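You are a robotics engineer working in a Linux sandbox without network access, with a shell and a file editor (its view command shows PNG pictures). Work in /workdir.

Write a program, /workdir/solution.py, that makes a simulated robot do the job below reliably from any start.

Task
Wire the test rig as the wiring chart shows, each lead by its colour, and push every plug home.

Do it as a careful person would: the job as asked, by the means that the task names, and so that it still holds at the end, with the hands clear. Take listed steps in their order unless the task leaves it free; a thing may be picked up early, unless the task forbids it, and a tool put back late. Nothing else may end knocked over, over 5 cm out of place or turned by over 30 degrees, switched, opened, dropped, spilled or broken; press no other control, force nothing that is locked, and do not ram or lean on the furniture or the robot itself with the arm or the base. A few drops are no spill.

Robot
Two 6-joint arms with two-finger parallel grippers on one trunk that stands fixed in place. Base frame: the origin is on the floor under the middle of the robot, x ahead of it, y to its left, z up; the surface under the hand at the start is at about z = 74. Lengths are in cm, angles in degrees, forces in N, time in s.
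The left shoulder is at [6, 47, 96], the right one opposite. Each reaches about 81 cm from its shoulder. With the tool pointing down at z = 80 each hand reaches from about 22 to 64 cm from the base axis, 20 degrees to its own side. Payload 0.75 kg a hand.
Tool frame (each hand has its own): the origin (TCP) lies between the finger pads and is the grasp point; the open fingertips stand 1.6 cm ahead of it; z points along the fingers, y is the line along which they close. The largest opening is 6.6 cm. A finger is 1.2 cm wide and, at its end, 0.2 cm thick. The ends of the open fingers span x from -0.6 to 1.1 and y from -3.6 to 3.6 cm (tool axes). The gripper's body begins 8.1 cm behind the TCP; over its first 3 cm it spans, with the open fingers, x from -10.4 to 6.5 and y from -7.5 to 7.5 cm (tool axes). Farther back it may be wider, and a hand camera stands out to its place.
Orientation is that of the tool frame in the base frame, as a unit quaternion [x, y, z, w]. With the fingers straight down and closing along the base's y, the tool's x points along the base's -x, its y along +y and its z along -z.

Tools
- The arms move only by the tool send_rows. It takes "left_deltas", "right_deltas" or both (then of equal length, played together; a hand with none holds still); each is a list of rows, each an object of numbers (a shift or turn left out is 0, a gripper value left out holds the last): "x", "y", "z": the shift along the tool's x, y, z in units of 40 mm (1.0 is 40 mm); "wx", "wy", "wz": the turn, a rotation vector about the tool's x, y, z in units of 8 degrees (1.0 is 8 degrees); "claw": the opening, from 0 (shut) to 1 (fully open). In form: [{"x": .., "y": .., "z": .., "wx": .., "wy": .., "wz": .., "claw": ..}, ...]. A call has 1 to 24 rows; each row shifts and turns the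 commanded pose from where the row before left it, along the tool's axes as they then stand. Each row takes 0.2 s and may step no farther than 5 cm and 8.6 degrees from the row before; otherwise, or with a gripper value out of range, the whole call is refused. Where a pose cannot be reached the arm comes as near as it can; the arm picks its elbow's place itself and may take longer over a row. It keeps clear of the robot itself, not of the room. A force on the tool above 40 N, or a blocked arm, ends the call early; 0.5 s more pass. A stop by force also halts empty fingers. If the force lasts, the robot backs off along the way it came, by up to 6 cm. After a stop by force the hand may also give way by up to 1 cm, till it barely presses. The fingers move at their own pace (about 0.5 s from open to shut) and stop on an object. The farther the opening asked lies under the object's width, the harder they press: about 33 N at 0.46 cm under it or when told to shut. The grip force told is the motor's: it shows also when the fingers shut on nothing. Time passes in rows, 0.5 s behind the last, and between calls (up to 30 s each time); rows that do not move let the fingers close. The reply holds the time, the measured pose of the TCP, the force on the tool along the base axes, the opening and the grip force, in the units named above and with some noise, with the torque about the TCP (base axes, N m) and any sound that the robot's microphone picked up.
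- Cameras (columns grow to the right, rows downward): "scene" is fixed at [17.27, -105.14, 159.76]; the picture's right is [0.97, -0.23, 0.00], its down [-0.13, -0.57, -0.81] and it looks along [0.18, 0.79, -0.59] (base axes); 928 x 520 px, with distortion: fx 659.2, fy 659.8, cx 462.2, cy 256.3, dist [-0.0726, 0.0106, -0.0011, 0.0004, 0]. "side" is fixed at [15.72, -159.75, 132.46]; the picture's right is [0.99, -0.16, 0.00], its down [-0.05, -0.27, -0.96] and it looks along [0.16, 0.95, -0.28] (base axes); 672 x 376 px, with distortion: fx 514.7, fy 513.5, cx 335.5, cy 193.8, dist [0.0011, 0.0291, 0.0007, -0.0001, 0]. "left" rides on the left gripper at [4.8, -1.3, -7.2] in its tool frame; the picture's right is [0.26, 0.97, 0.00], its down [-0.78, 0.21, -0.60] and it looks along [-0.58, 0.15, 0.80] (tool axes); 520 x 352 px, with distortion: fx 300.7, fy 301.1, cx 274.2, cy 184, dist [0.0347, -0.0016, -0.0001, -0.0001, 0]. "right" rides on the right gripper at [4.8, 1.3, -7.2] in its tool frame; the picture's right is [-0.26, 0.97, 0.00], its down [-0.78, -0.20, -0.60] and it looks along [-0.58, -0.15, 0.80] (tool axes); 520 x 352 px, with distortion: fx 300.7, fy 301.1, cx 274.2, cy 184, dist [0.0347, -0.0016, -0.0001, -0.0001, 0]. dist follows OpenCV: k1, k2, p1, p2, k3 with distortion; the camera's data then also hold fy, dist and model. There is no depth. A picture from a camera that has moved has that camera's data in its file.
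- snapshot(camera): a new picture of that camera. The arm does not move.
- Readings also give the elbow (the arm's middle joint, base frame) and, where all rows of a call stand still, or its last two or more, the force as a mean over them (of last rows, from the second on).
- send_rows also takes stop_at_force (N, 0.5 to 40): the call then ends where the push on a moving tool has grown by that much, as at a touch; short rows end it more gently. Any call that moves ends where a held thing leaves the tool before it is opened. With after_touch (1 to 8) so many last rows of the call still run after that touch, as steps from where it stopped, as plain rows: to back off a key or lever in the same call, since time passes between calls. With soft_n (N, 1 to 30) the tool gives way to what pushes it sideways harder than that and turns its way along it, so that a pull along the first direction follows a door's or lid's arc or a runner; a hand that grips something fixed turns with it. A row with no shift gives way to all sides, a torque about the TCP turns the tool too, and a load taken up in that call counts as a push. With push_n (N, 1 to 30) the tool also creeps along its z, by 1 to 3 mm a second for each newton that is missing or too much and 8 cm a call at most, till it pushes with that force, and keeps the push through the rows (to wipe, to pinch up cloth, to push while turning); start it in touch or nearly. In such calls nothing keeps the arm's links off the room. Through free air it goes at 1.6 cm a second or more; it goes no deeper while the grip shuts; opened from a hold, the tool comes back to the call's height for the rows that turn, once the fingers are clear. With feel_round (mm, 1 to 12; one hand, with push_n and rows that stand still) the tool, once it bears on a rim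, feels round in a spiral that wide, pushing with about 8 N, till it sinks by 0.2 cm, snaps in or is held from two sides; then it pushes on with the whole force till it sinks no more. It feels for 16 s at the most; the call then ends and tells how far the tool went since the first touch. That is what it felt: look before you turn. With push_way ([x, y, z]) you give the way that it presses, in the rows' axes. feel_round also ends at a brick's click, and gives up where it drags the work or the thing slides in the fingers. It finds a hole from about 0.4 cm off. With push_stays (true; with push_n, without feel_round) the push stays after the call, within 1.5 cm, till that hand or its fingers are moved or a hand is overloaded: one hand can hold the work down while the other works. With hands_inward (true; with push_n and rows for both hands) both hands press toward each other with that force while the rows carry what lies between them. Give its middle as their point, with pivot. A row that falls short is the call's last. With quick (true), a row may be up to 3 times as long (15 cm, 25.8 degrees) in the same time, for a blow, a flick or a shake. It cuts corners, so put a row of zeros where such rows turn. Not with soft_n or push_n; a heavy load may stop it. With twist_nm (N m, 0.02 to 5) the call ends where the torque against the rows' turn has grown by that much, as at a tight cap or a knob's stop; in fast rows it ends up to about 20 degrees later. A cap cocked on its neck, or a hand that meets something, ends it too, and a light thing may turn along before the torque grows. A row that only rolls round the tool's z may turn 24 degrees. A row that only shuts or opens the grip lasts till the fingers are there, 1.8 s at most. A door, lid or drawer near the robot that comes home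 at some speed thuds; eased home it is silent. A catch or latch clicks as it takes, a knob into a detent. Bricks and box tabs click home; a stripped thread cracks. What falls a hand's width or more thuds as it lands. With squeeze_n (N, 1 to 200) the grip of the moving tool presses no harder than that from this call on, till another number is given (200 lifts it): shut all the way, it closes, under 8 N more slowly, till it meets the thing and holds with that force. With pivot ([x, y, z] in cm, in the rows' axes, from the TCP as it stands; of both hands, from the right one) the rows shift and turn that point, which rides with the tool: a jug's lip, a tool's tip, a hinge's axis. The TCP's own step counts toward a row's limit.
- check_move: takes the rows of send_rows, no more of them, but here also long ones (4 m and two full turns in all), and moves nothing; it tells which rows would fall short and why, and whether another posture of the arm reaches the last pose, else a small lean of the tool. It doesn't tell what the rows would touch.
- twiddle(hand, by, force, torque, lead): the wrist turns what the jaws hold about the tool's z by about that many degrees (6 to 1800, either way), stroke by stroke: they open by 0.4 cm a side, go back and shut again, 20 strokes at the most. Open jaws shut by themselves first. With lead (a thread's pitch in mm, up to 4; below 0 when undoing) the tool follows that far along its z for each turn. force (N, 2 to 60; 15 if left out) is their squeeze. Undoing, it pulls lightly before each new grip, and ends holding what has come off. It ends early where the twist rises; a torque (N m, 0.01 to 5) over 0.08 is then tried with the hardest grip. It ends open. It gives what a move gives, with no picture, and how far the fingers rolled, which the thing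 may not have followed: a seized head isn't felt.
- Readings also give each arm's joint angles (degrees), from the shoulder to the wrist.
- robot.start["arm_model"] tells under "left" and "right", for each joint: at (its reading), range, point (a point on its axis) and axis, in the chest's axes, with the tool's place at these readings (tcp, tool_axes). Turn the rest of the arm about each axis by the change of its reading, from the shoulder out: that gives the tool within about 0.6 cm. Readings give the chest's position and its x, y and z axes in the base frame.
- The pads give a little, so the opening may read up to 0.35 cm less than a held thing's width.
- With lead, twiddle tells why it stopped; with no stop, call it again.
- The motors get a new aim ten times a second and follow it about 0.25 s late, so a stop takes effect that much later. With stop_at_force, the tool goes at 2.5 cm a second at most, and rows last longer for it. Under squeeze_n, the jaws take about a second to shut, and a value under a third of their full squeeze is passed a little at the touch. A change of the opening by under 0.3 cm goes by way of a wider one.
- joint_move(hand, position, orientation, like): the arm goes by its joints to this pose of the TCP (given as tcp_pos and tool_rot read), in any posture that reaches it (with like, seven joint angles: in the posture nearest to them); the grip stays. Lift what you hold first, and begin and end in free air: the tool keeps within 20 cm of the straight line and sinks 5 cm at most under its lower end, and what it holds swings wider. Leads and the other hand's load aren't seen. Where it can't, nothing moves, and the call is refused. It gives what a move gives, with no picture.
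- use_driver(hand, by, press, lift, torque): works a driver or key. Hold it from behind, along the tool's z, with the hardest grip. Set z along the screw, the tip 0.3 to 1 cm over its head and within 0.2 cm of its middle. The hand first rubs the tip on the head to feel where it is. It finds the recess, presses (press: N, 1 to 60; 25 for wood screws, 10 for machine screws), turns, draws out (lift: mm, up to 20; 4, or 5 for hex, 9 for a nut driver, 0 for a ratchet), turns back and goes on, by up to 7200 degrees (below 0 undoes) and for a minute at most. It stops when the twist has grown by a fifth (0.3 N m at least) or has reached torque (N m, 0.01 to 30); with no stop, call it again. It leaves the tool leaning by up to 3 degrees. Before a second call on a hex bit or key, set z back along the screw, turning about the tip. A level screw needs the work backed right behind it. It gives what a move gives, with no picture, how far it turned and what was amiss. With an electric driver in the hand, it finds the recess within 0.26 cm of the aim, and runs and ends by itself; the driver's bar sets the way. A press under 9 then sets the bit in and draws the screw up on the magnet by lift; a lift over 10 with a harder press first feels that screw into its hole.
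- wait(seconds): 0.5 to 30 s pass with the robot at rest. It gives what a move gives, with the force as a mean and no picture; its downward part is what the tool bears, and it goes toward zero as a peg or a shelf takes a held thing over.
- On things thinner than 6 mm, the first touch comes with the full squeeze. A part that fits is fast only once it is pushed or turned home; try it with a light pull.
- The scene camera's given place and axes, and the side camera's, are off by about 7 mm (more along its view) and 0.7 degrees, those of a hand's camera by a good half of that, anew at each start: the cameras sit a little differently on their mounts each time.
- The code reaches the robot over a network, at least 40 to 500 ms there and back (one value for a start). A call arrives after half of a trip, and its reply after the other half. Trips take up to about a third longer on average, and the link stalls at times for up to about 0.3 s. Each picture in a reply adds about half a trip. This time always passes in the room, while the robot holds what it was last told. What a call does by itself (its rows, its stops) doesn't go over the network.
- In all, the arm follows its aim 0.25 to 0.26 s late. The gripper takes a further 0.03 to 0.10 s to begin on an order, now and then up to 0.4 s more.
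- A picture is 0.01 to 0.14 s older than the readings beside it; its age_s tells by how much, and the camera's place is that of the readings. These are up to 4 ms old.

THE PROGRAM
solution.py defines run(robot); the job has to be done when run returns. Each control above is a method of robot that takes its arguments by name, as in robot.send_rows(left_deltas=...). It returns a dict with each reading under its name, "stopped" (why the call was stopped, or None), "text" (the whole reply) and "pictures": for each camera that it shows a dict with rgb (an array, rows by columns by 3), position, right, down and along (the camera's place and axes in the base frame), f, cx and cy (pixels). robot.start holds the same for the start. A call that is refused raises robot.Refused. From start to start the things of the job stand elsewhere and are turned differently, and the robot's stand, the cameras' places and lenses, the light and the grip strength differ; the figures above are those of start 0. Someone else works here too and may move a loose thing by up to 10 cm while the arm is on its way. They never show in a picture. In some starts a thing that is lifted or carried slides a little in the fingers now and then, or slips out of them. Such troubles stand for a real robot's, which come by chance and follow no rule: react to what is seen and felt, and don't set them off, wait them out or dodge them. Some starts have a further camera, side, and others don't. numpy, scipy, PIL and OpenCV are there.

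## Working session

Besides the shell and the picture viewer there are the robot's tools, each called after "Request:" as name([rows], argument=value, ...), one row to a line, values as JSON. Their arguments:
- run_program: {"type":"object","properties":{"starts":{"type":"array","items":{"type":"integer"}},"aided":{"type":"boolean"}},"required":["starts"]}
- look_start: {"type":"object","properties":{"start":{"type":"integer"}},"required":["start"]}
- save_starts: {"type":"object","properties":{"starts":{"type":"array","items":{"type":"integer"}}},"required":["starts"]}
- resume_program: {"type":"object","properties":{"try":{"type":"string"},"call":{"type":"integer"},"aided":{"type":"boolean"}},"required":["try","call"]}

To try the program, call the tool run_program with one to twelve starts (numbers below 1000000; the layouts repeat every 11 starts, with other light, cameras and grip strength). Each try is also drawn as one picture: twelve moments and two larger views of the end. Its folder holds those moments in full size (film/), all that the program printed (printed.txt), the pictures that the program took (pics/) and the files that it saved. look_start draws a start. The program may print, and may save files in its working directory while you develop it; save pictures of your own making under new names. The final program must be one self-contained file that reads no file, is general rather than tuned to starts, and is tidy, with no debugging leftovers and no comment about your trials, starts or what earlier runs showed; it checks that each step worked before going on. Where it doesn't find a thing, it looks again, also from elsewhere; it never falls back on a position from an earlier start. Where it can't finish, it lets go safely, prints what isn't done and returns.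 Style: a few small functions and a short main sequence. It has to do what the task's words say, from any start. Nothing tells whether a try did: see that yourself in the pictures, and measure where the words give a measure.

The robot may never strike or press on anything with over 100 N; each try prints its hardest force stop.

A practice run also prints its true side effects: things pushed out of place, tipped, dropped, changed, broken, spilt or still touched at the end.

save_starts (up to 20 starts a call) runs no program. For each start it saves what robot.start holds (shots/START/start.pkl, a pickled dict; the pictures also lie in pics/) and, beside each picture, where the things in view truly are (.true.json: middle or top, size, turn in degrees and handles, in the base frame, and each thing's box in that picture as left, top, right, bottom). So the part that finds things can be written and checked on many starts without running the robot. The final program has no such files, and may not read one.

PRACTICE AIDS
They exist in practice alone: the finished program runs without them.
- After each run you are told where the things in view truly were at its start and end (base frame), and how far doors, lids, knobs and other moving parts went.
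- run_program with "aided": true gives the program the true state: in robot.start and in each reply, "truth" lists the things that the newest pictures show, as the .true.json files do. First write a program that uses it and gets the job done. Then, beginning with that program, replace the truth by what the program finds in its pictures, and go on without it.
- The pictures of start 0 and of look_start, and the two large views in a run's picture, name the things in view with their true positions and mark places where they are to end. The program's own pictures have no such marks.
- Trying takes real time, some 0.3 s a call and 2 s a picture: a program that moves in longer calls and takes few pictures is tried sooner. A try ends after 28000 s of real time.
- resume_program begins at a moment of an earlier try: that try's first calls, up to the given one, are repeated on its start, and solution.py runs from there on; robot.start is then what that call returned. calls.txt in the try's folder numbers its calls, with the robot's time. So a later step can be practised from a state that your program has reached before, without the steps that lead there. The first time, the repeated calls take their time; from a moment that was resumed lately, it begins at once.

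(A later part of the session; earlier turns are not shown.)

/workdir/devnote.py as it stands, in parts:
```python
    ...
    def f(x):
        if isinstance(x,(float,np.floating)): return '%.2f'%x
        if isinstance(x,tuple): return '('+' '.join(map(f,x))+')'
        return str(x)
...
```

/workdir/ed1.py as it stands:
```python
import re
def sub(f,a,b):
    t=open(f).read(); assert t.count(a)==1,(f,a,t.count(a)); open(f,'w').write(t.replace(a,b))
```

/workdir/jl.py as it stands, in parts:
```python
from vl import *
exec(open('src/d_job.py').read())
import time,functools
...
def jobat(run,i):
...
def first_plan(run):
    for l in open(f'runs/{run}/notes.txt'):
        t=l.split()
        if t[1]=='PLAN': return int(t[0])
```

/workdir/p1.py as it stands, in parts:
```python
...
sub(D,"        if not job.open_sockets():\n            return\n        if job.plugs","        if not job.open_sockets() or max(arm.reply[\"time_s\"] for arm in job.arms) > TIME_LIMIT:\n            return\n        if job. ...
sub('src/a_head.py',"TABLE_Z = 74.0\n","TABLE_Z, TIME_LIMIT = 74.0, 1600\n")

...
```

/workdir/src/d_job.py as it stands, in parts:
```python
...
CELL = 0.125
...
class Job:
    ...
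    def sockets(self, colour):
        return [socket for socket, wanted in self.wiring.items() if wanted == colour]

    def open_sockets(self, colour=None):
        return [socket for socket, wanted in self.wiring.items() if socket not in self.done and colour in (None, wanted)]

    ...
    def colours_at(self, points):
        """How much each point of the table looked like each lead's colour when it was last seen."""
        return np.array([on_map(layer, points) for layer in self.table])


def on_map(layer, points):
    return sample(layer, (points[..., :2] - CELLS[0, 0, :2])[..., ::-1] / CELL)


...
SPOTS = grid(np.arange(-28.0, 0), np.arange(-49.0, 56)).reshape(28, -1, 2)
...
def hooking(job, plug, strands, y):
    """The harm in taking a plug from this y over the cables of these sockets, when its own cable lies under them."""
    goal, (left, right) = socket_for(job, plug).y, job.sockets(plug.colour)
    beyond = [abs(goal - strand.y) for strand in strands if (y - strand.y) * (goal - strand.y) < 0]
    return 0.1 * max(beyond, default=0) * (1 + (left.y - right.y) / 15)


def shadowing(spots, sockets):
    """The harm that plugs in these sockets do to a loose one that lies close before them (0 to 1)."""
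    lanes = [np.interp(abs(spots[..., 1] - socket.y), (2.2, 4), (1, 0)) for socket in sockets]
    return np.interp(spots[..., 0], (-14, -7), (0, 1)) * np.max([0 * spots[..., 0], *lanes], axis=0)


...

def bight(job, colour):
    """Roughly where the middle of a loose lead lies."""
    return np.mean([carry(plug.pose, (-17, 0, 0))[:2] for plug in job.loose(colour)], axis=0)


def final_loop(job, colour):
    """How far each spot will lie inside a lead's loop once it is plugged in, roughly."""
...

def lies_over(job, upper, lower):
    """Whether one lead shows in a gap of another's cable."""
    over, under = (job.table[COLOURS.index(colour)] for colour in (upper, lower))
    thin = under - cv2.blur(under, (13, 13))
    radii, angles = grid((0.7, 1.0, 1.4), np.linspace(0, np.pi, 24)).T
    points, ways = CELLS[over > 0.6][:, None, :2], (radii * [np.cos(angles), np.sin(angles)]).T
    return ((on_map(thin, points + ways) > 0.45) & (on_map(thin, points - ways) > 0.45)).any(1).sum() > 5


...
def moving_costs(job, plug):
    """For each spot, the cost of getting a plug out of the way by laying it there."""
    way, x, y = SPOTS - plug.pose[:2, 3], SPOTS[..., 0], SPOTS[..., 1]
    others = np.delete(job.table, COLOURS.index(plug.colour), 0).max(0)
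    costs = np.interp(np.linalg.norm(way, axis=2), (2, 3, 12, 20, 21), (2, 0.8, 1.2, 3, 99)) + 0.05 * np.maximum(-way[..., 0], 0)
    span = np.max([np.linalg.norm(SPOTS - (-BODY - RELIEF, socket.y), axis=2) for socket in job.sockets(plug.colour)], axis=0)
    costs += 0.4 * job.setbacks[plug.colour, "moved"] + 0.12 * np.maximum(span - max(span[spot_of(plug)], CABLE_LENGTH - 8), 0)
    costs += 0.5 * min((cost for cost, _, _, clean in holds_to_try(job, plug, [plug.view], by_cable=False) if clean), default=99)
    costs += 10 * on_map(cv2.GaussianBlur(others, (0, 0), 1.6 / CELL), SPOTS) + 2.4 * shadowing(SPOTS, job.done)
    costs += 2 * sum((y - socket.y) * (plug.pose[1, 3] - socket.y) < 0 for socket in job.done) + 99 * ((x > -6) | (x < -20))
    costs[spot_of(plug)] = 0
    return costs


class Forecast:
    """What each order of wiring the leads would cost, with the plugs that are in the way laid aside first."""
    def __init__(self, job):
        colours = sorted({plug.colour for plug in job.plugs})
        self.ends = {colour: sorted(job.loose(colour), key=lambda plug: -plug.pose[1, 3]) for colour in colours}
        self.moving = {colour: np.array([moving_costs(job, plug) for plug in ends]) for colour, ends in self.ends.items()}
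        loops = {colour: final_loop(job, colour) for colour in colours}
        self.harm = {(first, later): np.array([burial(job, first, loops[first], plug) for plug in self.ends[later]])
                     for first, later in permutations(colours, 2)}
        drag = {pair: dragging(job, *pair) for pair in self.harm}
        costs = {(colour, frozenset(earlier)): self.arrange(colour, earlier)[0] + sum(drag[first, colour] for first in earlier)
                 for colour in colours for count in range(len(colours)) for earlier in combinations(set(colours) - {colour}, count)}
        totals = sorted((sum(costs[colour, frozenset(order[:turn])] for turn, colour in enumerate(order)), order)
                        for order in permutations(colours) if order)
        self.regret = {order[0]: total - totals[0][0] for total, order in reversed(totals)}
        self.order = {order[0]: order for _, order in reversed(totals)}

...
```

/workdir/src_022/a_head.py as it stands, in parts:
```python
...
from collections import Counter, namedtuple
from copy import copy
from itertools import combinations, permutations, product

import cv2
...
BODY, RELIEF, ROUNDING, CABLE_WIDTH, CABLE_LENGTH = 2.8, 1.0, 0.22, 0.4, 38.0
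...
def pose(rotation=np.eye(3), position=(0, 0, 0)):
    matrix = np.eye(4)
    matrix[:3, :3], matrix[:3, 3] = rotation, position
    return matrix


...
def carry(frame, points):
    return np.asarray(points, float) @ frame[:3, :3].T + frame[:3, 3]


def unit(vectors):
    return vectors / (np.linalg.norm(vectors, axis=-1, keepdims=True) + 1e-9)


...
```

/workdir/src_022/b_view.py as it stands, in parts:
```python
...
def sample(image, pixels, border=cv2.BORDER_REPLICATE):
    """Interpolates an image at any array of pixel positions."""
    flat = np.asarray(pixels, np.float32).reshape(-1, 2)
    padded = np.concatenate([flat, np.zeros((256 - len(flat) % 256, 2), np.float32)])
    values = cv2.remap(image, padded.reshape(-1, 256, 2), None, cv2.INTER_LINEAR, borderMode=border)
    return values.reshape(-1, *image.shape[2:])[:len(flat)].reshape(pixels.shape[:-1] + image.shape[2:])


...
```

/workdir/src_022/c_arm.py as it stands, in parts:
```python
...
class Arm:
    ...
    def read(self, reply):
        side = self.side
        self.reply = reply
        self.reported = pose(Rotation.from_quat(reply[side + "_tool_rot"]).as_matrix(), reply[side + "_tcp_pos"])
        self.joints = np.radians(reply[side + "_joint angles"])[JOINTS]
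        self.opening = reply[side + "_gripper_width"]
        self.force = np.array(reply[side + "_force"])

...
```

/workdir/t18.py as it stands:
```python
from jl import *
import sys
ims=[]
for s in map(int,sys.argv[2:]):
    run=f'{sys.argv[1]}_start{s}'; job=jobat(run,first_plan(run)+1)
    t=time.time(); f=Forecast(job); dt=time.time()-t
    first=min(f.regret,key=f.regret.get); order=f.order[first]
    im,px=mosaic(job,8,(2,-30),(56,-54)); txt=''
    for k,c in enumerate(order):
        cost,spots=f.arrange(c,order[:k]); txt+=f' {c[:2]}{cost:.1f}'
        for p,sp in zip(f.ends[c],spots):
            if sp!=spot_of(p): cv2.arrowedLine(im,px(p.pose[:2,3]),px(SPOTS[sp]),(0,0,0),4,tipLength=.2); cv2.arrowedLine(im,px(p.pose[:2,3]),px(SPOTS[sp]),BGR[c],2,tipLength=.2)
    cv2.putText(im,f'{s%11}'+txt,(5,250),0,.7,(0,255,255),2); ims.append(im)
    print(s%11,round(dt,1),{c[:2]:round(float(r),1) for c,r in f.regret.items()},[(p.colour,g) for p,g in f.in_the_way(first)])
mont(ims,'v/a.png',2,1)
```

View /workdir/v/a.png

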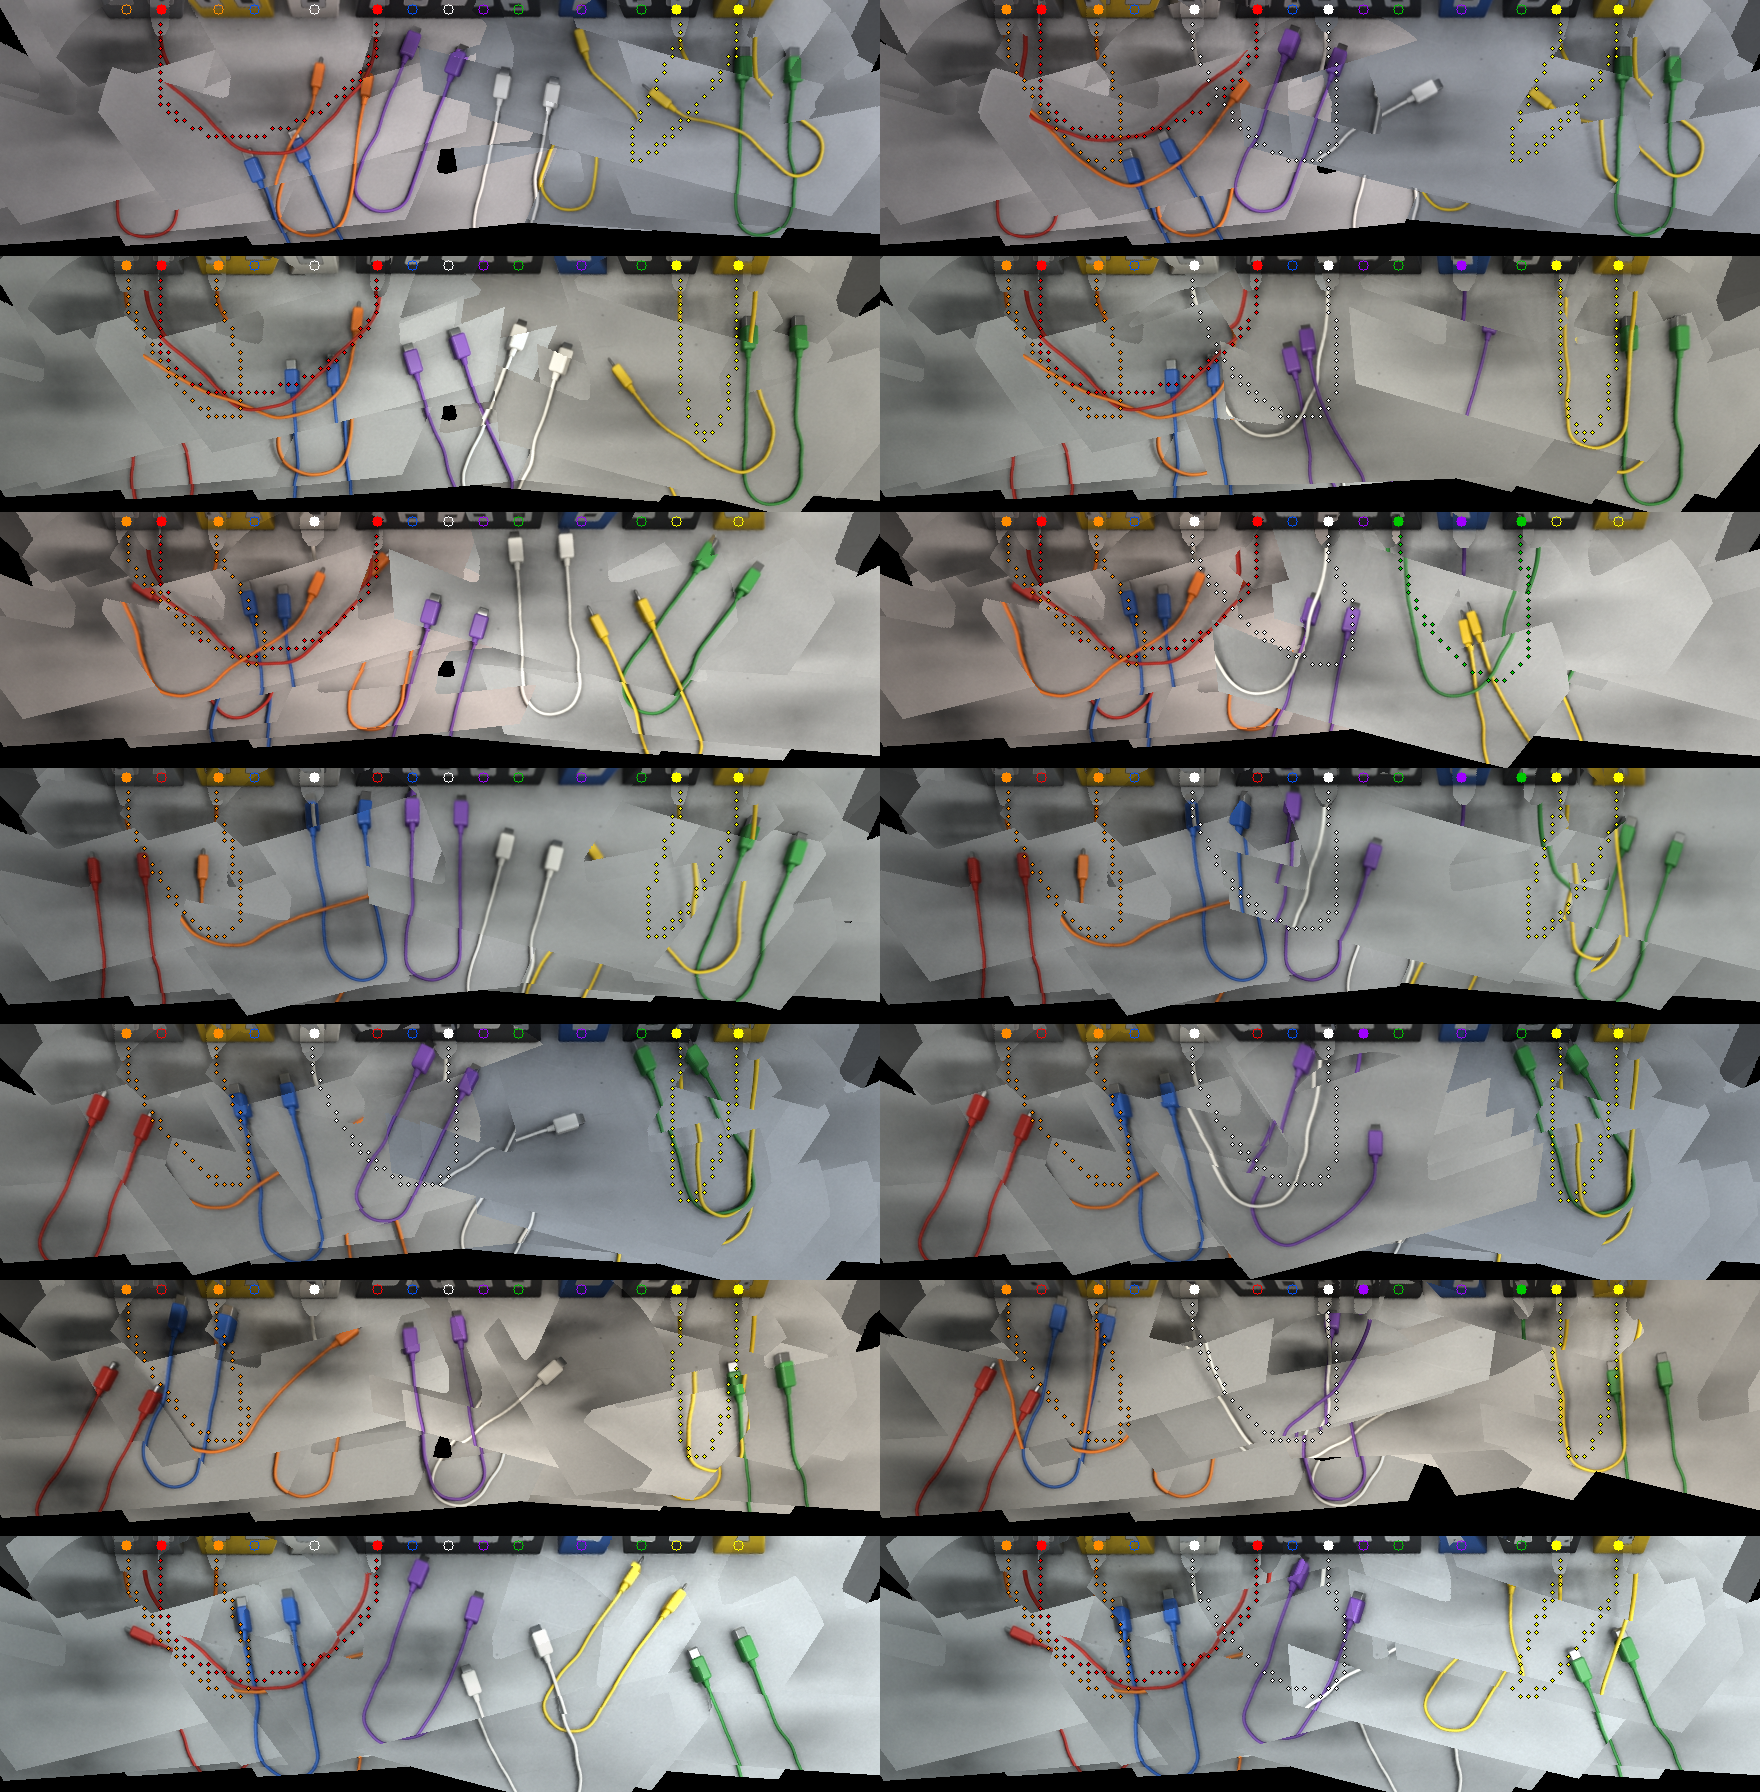

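```bash
cd /workdir && cat > e4.py <<'E'
from ed1 import sub
J='src/d_job.py'
t=open(J).read()
a=t.index('def bight(job, colour):'); b=t.index('def lies_over(job, upper, lower):')
t=t[:a]+'''@cache
def inside_loop(left, right):
    """How far each spot lies inside the loop of a lead that is plugged into these sockets."""
    half, angles = (left.y - right.y) / 2, np.linspace(0, np.pi, 15)
    depth = 1.03 * np.sqrt(max(CABLE_LENGTH ** 2 / 4 - half ** 2, 1))
    bow = np.c_[-BODY - RELIEF - depth * np.sin(angles) ** 0.8, right.y + half * (1 + np.cos(angles))]
    loop = np.r_[[(10, left.y)], bow, [(10, right.y)]].astype(np.float32)
    return np.array([[cv2.pointPolygonTest(loop, spot, True) for spot in row] for row in SPOTS.tolist()], np.float32)


def burial(job, colour, plug):
    """For each spot, the harm that a lead will do to another's plug lying there, by covering or enclosing it."""
    strands = job.sockets(colour)
    inside, tail = inside_loop(*strands), carry(plug.pose, (-12, 0, 0))[:2]
    trails = SPOTS + np.multiply.outer((0, 4, 8), unit(tail - (SPOTS + plug.pose[:2, 3]) / 2))
    enclosed = np.interp(sample(inside, (trails - SPOTS[0, 0])[..., ::-1]).max(0), (-2, 1), (0, 1))
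    return (np.maximum(np.interp(abs(inside), (1.5, 3.5), (1.5, 0)), 2.4 * shadowing(SPOTS, job.open_sockets(colour)))
            + enclosed * (0.1 + 0.35 * hooking(job, plug, strands, np.mean([socket.y for socket in strands]))))


'''+t[b:]
open(J,'w').write(t)
sub(J,'''        loops = {colour: final_loop(job, colour) for colour in colours}
''','')
sub(J,'burial(job, first, loops[first], plug)','burial(job, first, plug)')
sub('src/a_head.py','from copy import copy\n','from copy import copy\nfrom functools import cache\n')
E
python e4.py && python t18.py 022 22 23 24 25 26 27 28 29 30 31 32
```

```text
0 0.5 {'gr': 0.0, 'wh': 1.6, 're': 3.5, 'ye': 0.0, 'or': 1.6, 'bl': 2.8, 'pu': 2.4} [('green', array([-15., -39.]))]
1 0.7 {'re': 1.0, 'gr': 2.6, 'ye': 0.0, 'bl': 1.9, 'pu': 1.4, 'wh': 3.6, 'or': 0.0} [('green', array([-10., -40.]))]
2 0.9 {'ye': 0.7, 'gr': 3.0, 'or': 1.5, 'pu': 0.3, 're': 3.7, 'bl': 2.2, 'wh': 0.0} [('orange', array([-13.,  26.]))]
3 0.6 {'re': 0.8, 'pu': 1.8, 'gr': 2.3, 'ye': 0.4, 'bl': 0.9, 'wh': 2.4, 'or': 0.0} [('red', array([-11.,  37.]))]
4 0.6 {'gr': 5.8, 'bl': 0.0, 're': 0.2, 'pu': 5.4, 'or': 1.7, 'ye': 1.2, 'wh': 2.5} []
5 0.7 {'re': 1.8, 'gr': 0.0, 'ye': 0.7, 'wh': 3.2, 'pu': 1.0, 'bl': 3.8, 'or': 0.0} [('yellow', array([-12., -28.])), ('white', array([-9.,  0.]))]
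6 0.6 {'ye': 0.3, 'gr': 1.5, 'bl': 1.5, 're': 0.0, 'wh': 3.3, 'or': 0.4, 'pu': 0.9} []
7 0.7 {'gr': 0.1, 'wh': 1.6, 'ye': 0.0, 'bl': 2.0, 'or': 2.4, 're': 0.6, 'pu': 0.9} [('green', array([-13., -39.]))]
8 0.7 {'ye': 0.0, 'gr': 0.5, 're': 2.7, 'wh': 2.0, 'pu': 0.0, 'or': 1.5, 'bl': 1.0} [('white', array([-11.,   0.]))]
9 0.7 {'ye': 1.3, 'gr': 1.5, 'bl': 3.5, 're': 0.0, 'wh': 5.7, 'pu': 1.2, 'or': 1.7} []
10 0.7 {'ye': 0.5, 'gr': 0.2, 'wh': 4.8, 'or': 3.6, 're': 0.8, 'bl': 3.6, 'pu': 0.0} []
```

View /workdir/v/a.png

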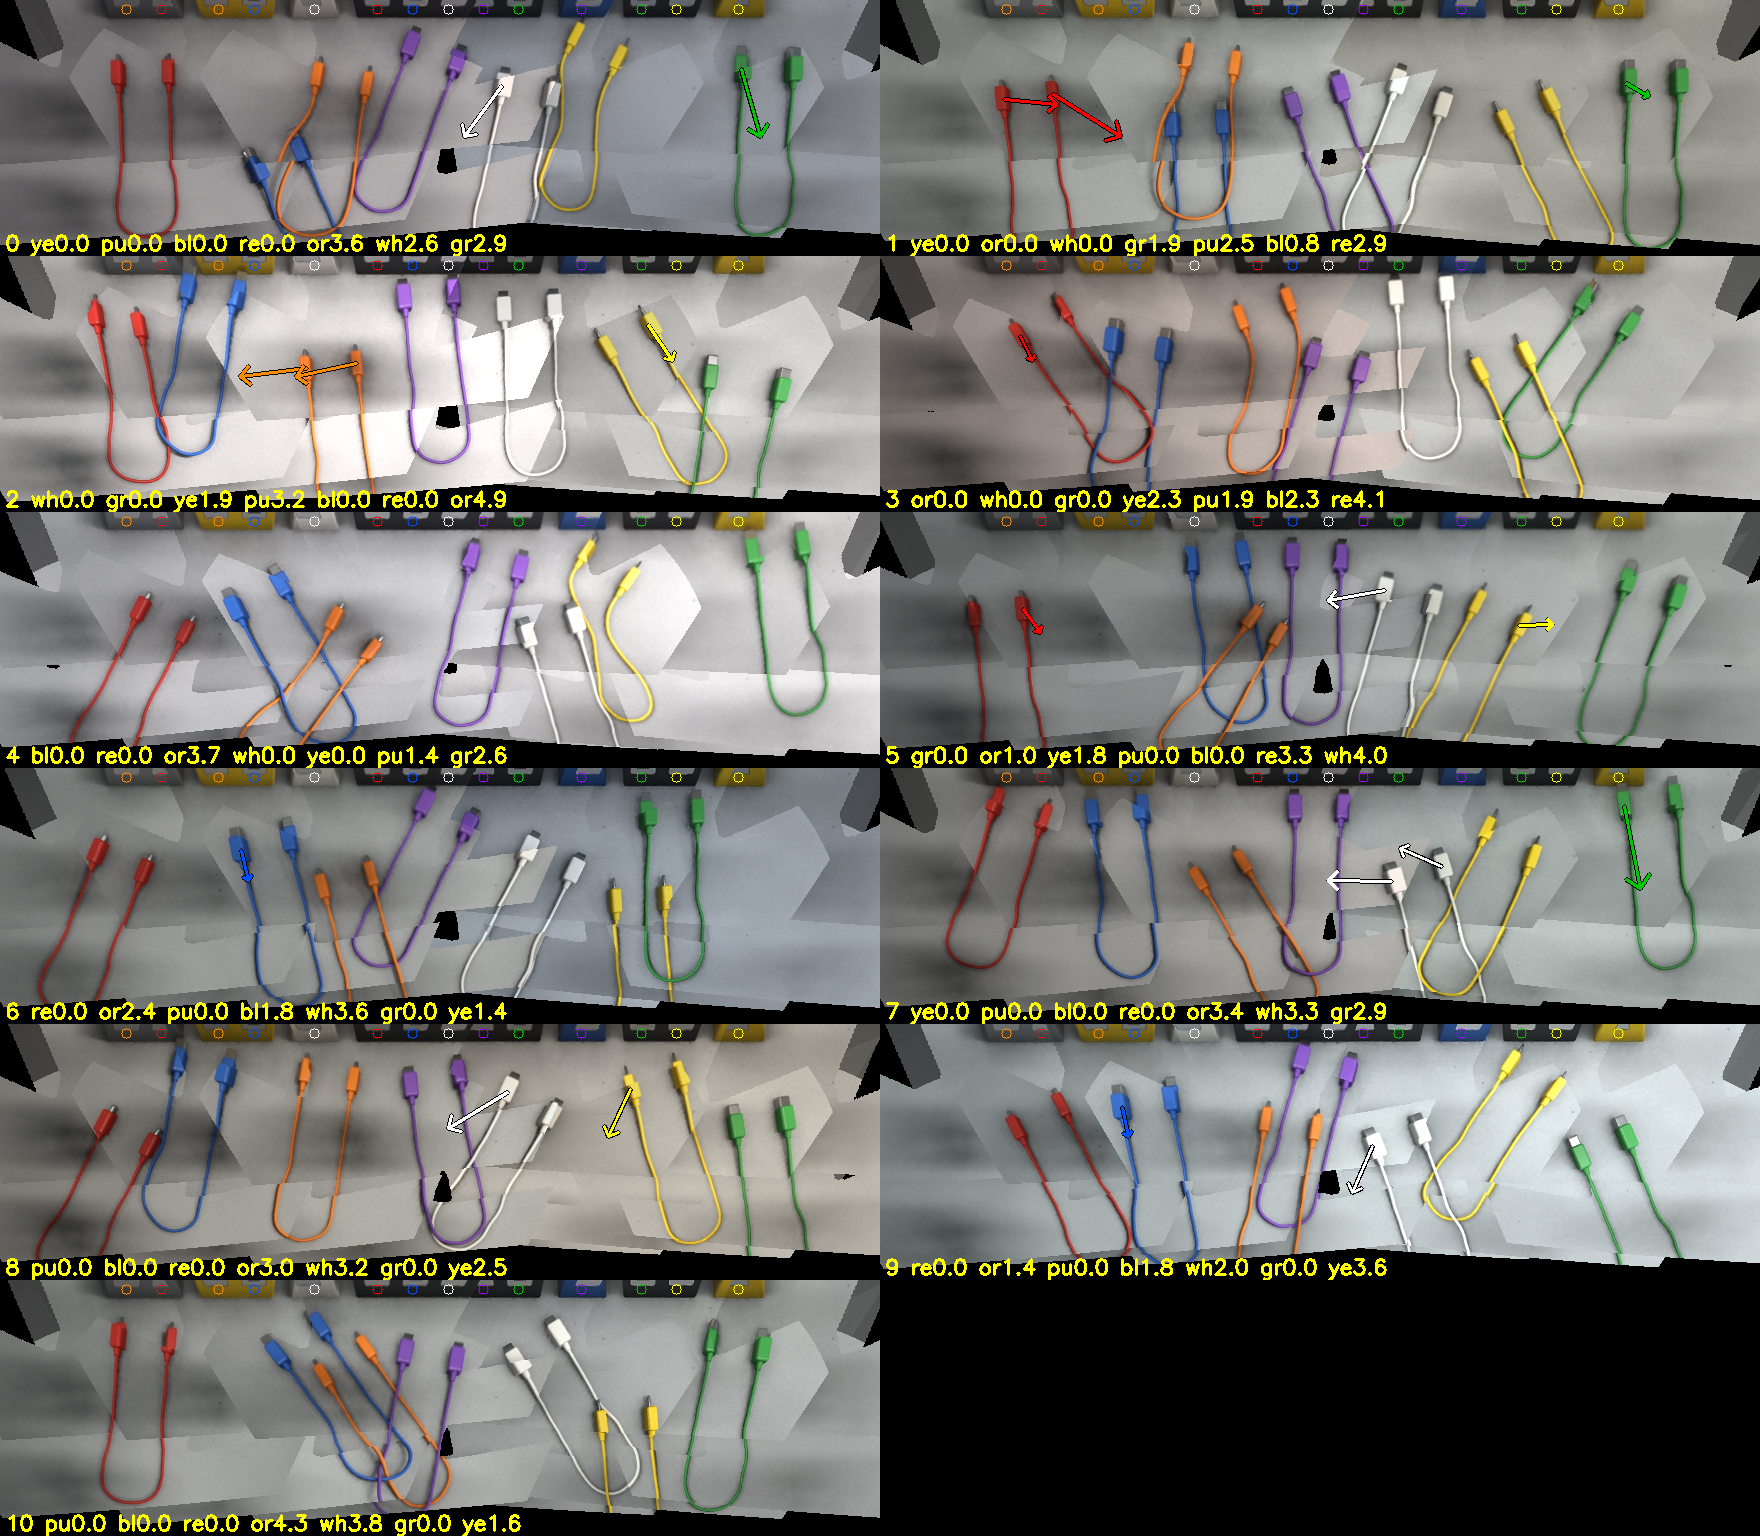

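```bash
cd /workdir && cat > e4.py <<'E'
from ed1 import sub
J='src/d_job.py'
sub(J,'(2, 3, 12, 20, 21), (2, 0.8, 1.2, 3, 99))','(2, 3, 12, 20, 21), (2, 0.45, 0.8, 3, 99))')
sub(J,'np.interp(abs(inside), (1.5, 3.5), (1.5, 0))','np.interp(abs(inside), (1.8, 4), (1.6, 0))')
sub(J,'(2.2, 4), (1, 0))','(2.2, 4.2), (1, 0))')
sub(J,'0.12 * np.maximum(span','0.06 * np.maximum(span')
E
python e4.py && python t18.py 022 22 23 24 25 26 27 28 29 30 31 32
```

```text
0 0.7 {'gr': 0.7, 'wh': 2.5, 're': 4.0, 'or': 1.3, 'ye': 0.0, 'bl': 2.8, 'pu': 2.3} [('green', array([-11., -48.]))]
1 0.6 {'re': 1.7, 'gr': 2.1, 'ye': 0.0, 'wh': 4.0, 'pu': 0.0, 'bl': 2.0, 'or': 0.0} [('green', array([-10., -40.]))]
2 0.8 {'or': 0.0, 're': 3.1, 'ye': 1.6, 'gr': 3.3, 'bl': 2.1, 'pu': 0.8, 'wh': 0.0} [('orange', array([-13.,  26.]))]
3 0.6 {'re': 0.8, 'gr': 1.8, 'pu': 1.0, 'ye': 0.0, 'bl': 1.1, 'wh': 2.4, 'or': 0.0} [('green', array([ -9., -49.]))]
4 0.9 {'gr': 5.3, 'bl': 0.7, 're': 0.0, 'pu': 5.2, 'or': 1.0, 'ye': 1.2, 'wh': 2.1} [('orange', array([-14.,   6.]))]
5 0.6 {'re': 3.2, 'gr': 0.3, 'ye': 0.0, 'wh': 3.2, 'pu': 0.6, 'bl': 4.7, 'or': 0.0} [('green', array([-10., -47.]))]
6 0.7 {'re': 1.1, 'gr': 1.7, 'ye': 0.0, 'bl': 2.1, 'wh': 3.8, 'pu': 1.2, 'or': 0.0} [('green', array([-10., -32.]))]
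7 0.6 {'gr': 0.3, 'wh': 2.1, 'ye': 0.0, 'bl': 2.4, 'or': 1.7, 're': 0.6, 'pu': 0.6} [('green', array([-12., -39.]))]
8 0.7 {'gr': 0.7, 'ye': 0.0, 'wh': 2.0, 're': 2.6, 'pu': 0.0, 'or': 1.4, 'bl': 0.8} [('green', array([-10., -49.]))]
9 0.8 {'gr': 3.0, 're': 0.0, 'ye': 0.9, 'bl': 4.1, 'wh': 6.7, 'pu': 1.2, 'or': 1.3} []
10 0.7 {'gr': 1.2, 'ye': 0.0, 'wh': 5.6, 'or': 3.2, 're': 1.0, 'bl': 4.1, 'pu': 0.6} [('green', array([-10., -47.]))]
```

View /workdir/v/a.png

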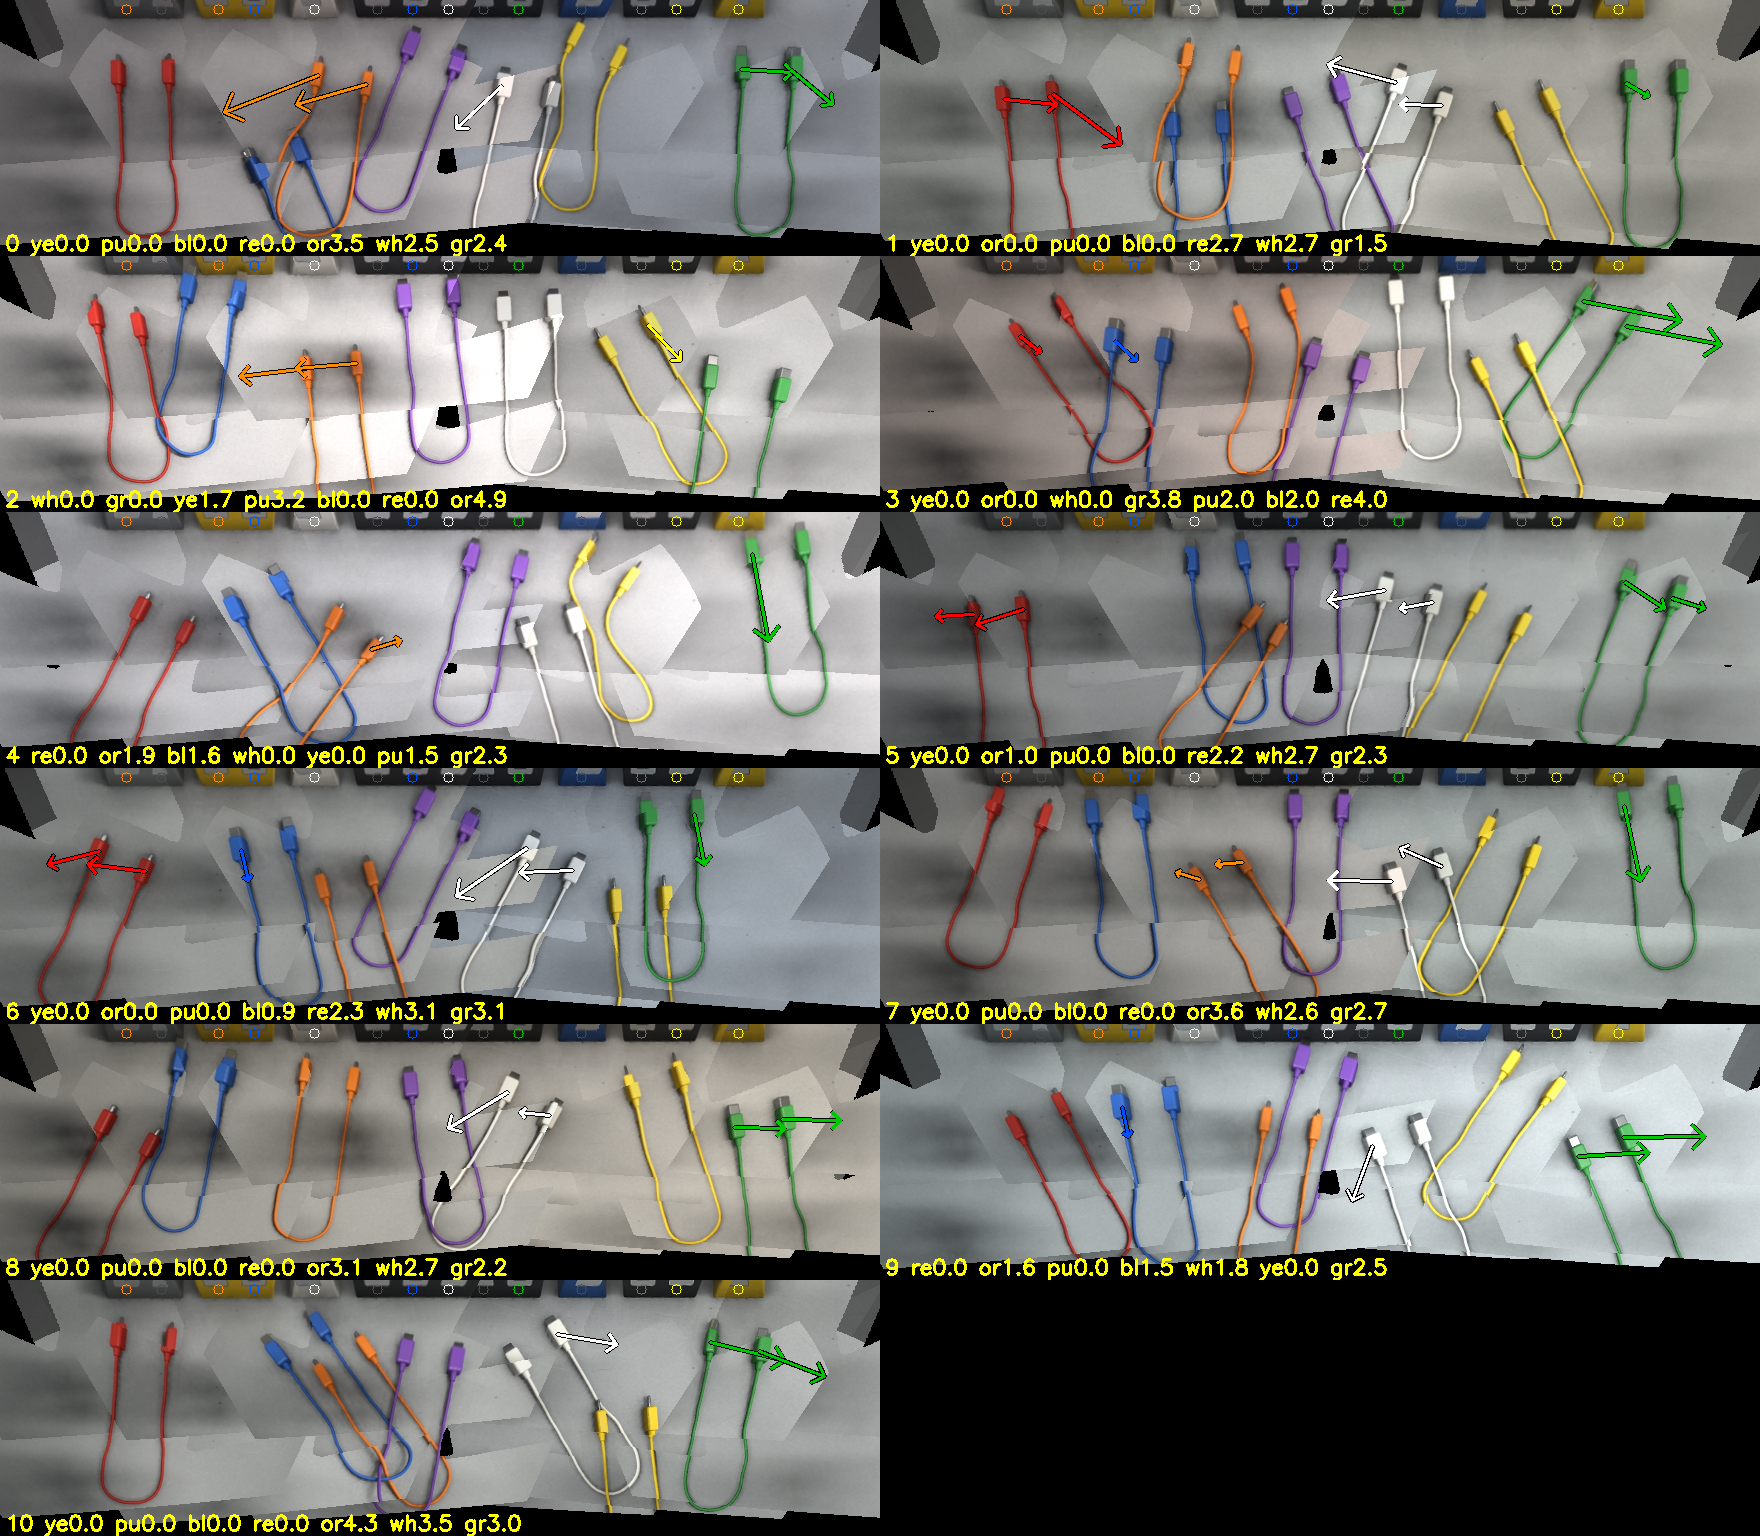

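```bash
cd /workdir && sed -i 's|costs += 10 \* on_map(cv2.GaussianBlur(others, (0, 0), 1.6 / CELL), SPOTS)|costs += 25 * on_map(cv2.GaussianBlur(others, (0, 0), 1.3 / CELL), SPOTS)|' src/d_job.py && python t18.py 022 22 23 24 25 26 27 28 29 30 31 32
```

```text
0 0.8 {'gr': 0.5, 'wh': 2.5, 're': 4.0, 'or': 1.7, 'bl': 2.9, 'ye': 0.0, 'pu': 3.0} [('green', array([-11., -48.]))]
1 0.7 {'re': 1.3, 'gr': 2.1, 'ye': 0.0, 'bl': 1.1, 'pu': 0.1, 'wh': 3.6, 'or': 0.0} [('green', array([-10., -40.]))]
2 1.0 {'or': 0.0, 're': 2.8, 'ye': 0.6, 'gr': 2.6, 'bl': 1.3, 'pu': 0.1, 'wh': 0.0} [('orange', array([-13.,  24.]))]
3 0.9 {'re': 1.0, 'gr': 2.0, 'pu': 1.3, 'ye': 0.2, 'bl': 1.0, 'wh': 2.4, 'or': 0.0} [('red', array([-10.,  36.]))]
4 0.8 {'gr': 5.3, 'bl': 0.6, 're': 0.0, 'pu': 5.4, 'or': 1.4, 'ye': 1.2, 'wh': 2.5} [('orange', array([-14.,   6.]))]
5 0.7 {'re': 3.0, 'gr': 0.5, 'wh': 3.1, 'ye': 0.0, 'pu': 1.7, 'bl': 5.7, 'or': 0.0} [('green', array([-11., -48.]))]
6 0.7 {'re': 0.9, 'gr': 1.9, 'ye': 0.0, 'bl': 3.1, 'wh': 5.0, 'or': 0.0, 'pu': 1.2} [('green', array([-10., -32.]))]
7 0.7 {'gr': 0.4, 'wh': 2.4, 'ye': 0.0, 'bl': 2.7, 're': 0.6, 'or': 2.3, 'pu': 0.9} []
8 0.7 {'gr': 0.5, 'ye': 0.0, 're': 2.9, 'wh': 2.0, 'or': 1.7, 'pu': 0.0, 'bl': 1.8} [('green', array([-11., -49.]))]
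9 0.8 {'gr': 2.7, 'ye': 0.9, 're': 0.0, 'bl': 4.1, 'wh': 6.6, 'pu': 1.2, 'or': 1.6} []
10 0.8 {'gr': 0.5, 'ye': 0.0, 'wh': 5.2, 're': 1.0, 'or': 3.4, 'bl': 4.1, 'pu': 0.6} [('green', array([-11., -48.]))]
```

View /workdir/v/a.png

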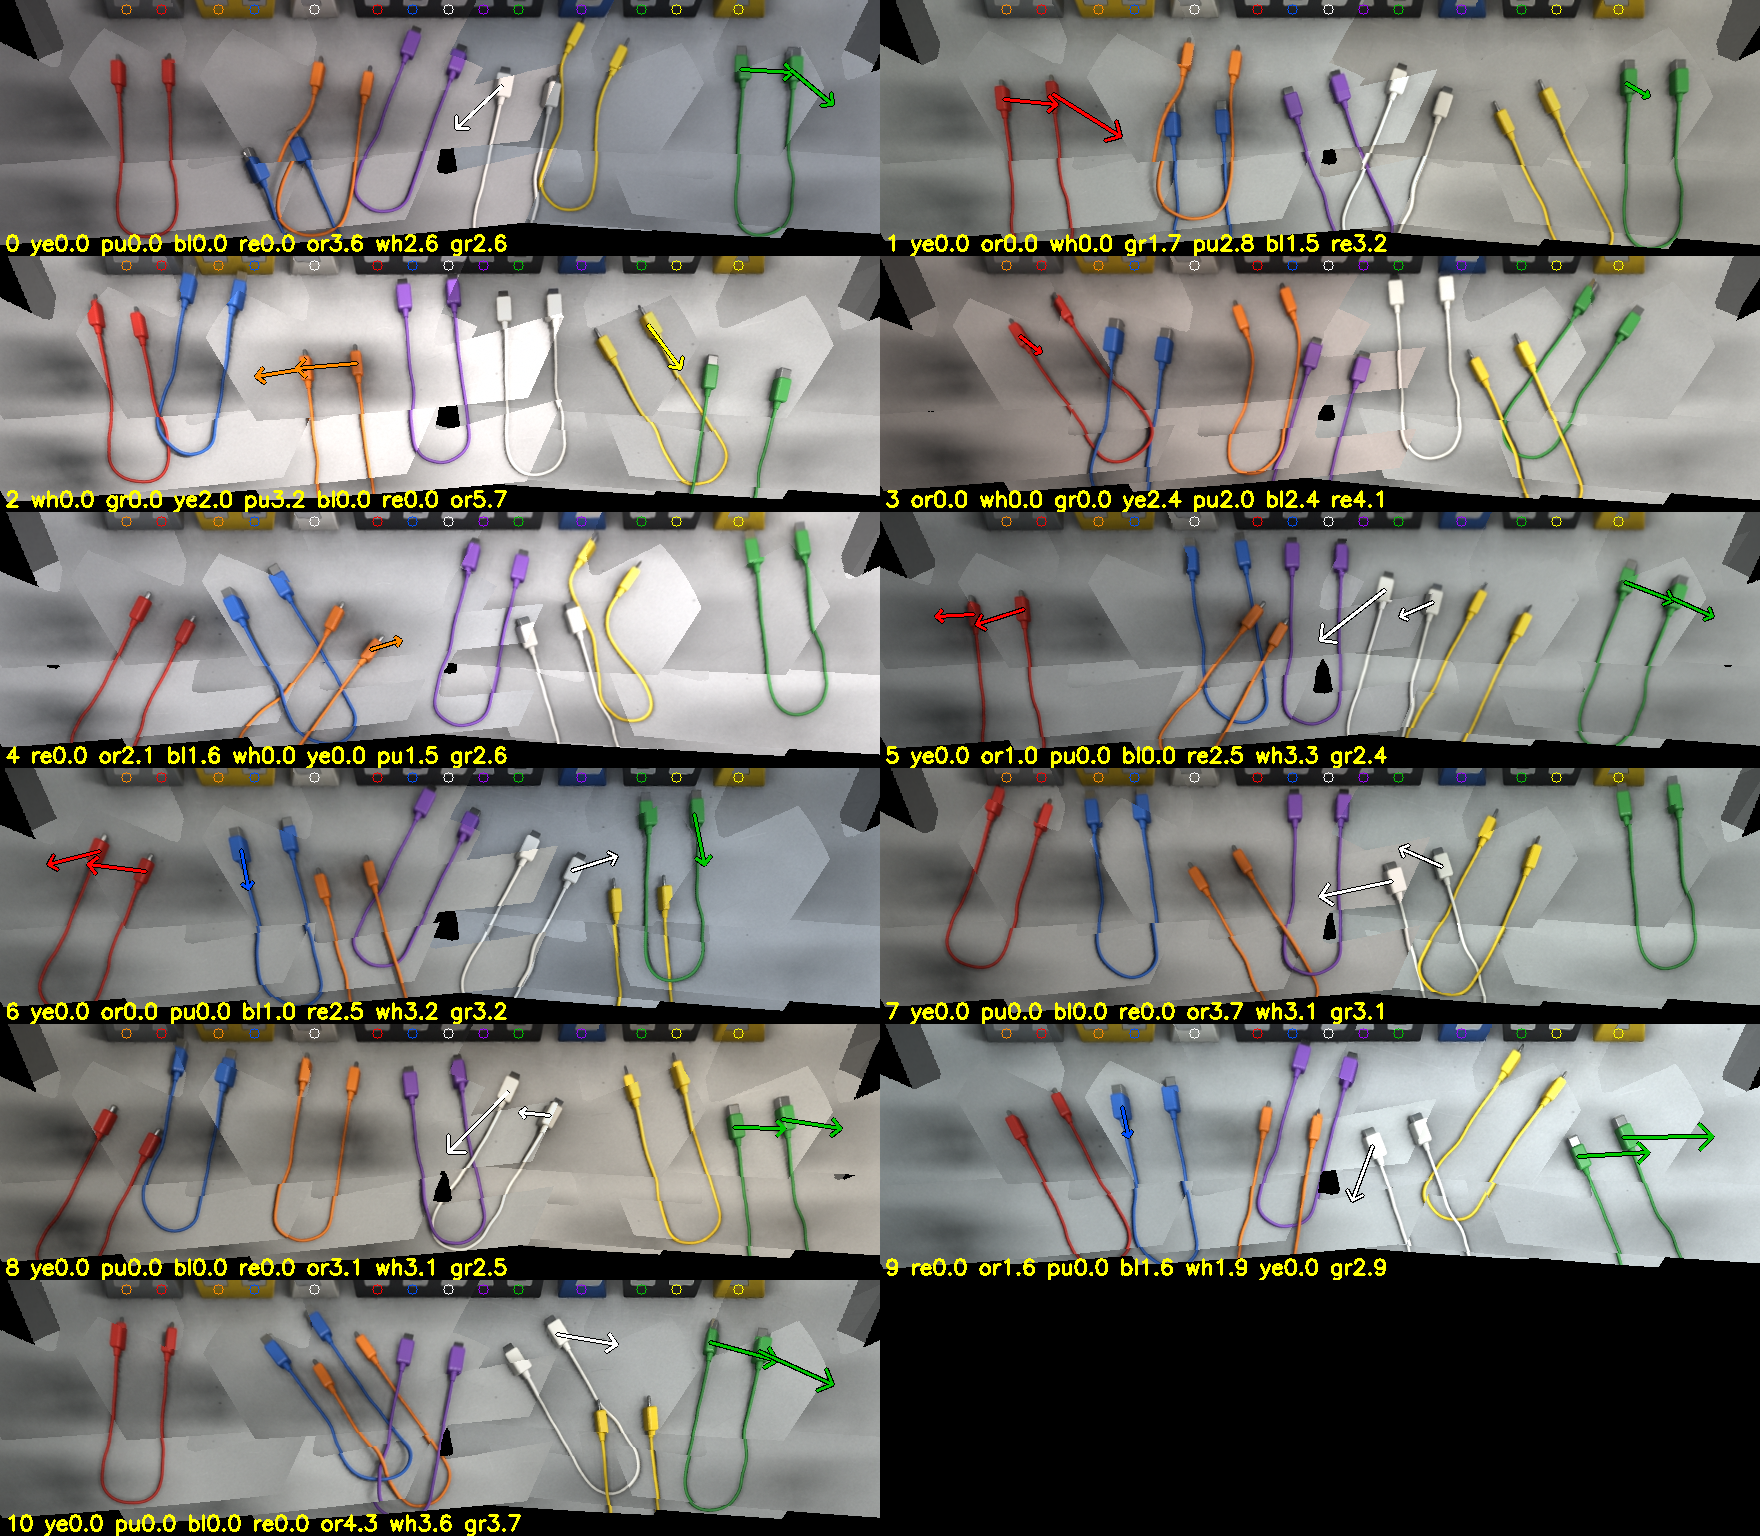

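```bash
cd /workdir && cat > e4.py <<'E'
from ed1 import sub
J='src/d_job.py'
sub(J,'''    costs += 25 * on_map(cv2.GaussianBlur(others, (0, 0), 1.3 / CELL), SPOTS) + 2.4 * shadowing(SPOTS, job.done)
''','''    passed = on_map(cv2.GaussianBlur(others, (0, 0), 1.3 / CELL), SPOTS - np.multiply.outer((0, 0.3, 0.6), way))
    costs += 25 * passed[0] + 12 * passed[1:].max(0) + 2.4 * shadowing(SPOTS, job.done)
''')
E
python e4.py && cat > t20.py <<'E'
from jl import *
np.set_printoptions(precision=1,suppress=True,linewidth=200)
job=jobat('022_start26',first_plan('022_start26')+1); f=Forecast(job)
print(SPOTS[0,:14,1]); 
for k in (0,1): print(f.moving['green'][k][12:24:2,:14]); print(f.harm['yellow','green'][k][12:24:2,:14])
print([job.colours_at(np.array([[-10,y]]))[:,0].round(2) for y in (-42,-46,-48)])
E
python t20.py
```

```text
[-49. -48. -47. -46. -45. -44. -43. -42. -41. -40. -39. -38. -37. -36.]
[[ 7.   6.8  6.5  6.6  7.   7.2  6.8  6.   5.   4.1  3.8  4.1  4.6  5.1]
 [ 5.3  5.4  5.3  5.4  5.5  5.6  5.5  5.2  4.6  4.   3.8  4.1  4.6  4.9]
 [ 4.8  5.   5.2  5.3  5.5  5.8  6.   5.8  5.3  4.5  4.   4.2  4.7  4.9]
 [ 4.9  5.2  5.5  5.4  5.5  6.1  7.   7.4  6.7  5.2  4.   3.9  4.7  5.4]
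 [ 7.8  7.6  6.8  5.7  5.   5.4  7.3  8.8  8.7  7.1  5.5  5.6  7.7  9.9]
 [10.1  9.5  8.1  6.1  4.7  4.7  6.7  8.5  8.8  7.2  5.3  5.3  6.9  9.5]]
[[0.  0.  0.  0.  0.  0.  0.  0.  0.  0.  0.5 1.2 1.9 2.4]
 [0.  0.  0.  0.  0.  0.  0.  0.  0.  0.  0.7 1.4 2.1 2.5]
 [0.  0.  0.  0.  0.  0.  0.  0.  0.  0.2 0.8 1.5 2.1 2.6]
 [0.  0.  0.  0.  0.  0.  0.  0.  0.  0.4 1.  1.7 2.2 2.7]
 [0.  0.  0.  0.  0.  0.  0.  0.  0.  0.5 1.6 2.2 2.7 3.2]
 [0.  0.  0.  0.  0.  0.  0.  0.  0.  0.6 1.8 2.5 3.  3.5]]
[[ 5.   4.5  4.1  4.2  4.8  5.5  5.8  5.6  5.3  5.2  5.4  5.9  6.5  6.8]
 [ 3.4  3.   2.7  2.7  3.   3.7  4.3  4.5  4.5  4.6  4.9  5.5  6.1  6.2]
 [ 3.2  2.9  2.8  2.7  3.   3.8  4.7  5.4  5.4  4.9  4.9  5.3  5.7  5.8]
 [ 4.1  3.8  3.4  2.9  2.9  4.   5.5  6.7  6.9  6.2  5.2  5.   5.5  5.7]
 [ 8.2  7.1  5.4  3.6  2.8  3.5  5.5  7.7  8.7  8.1  6.7  6.4  7.8  9.3]
 [10.6  9.2  7.   4.5  2.8  2.9  4.9  7.4  8.8  8.1  6.4  5.8  7.2  9.4]]
[[0.  0.  0.  0.  0.  0.  0.  0.  0.  0.  0.5 1.2 1.7 1.8]
 [0.  0.  0.  0.  0.  0.  0.  0.  0.  0.  0.7 1.4 1.7 1.9]
 [0.  0.  0.  0.  0.  0.  0.  0.  0.  0.2 0.8 1.5 1.7 1.9]
 [0.  0.  0.  0.  0.  0.  0.  0.  0.  0.4 1.  1.6 1.8 1.9]
 [0.  0.  0.  0.  0.  0.  0.  0.  0.  0.5 1.6 2.1 2.2 2.4]
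 [0.  0.  0.  0.  0.  0.  0.  0.  0.  0.6 1.8 2.4 2.6 2.7]]
[array([0. , 0. , 0. , 0. , 0. , 0. , 0.1], dtype=float32), array([0., 0., 0., 0., 0., 0., 0.], dtype=float32), array([0., 0., 0., 0., 0., 0., 0.], dtype=float32)]
```

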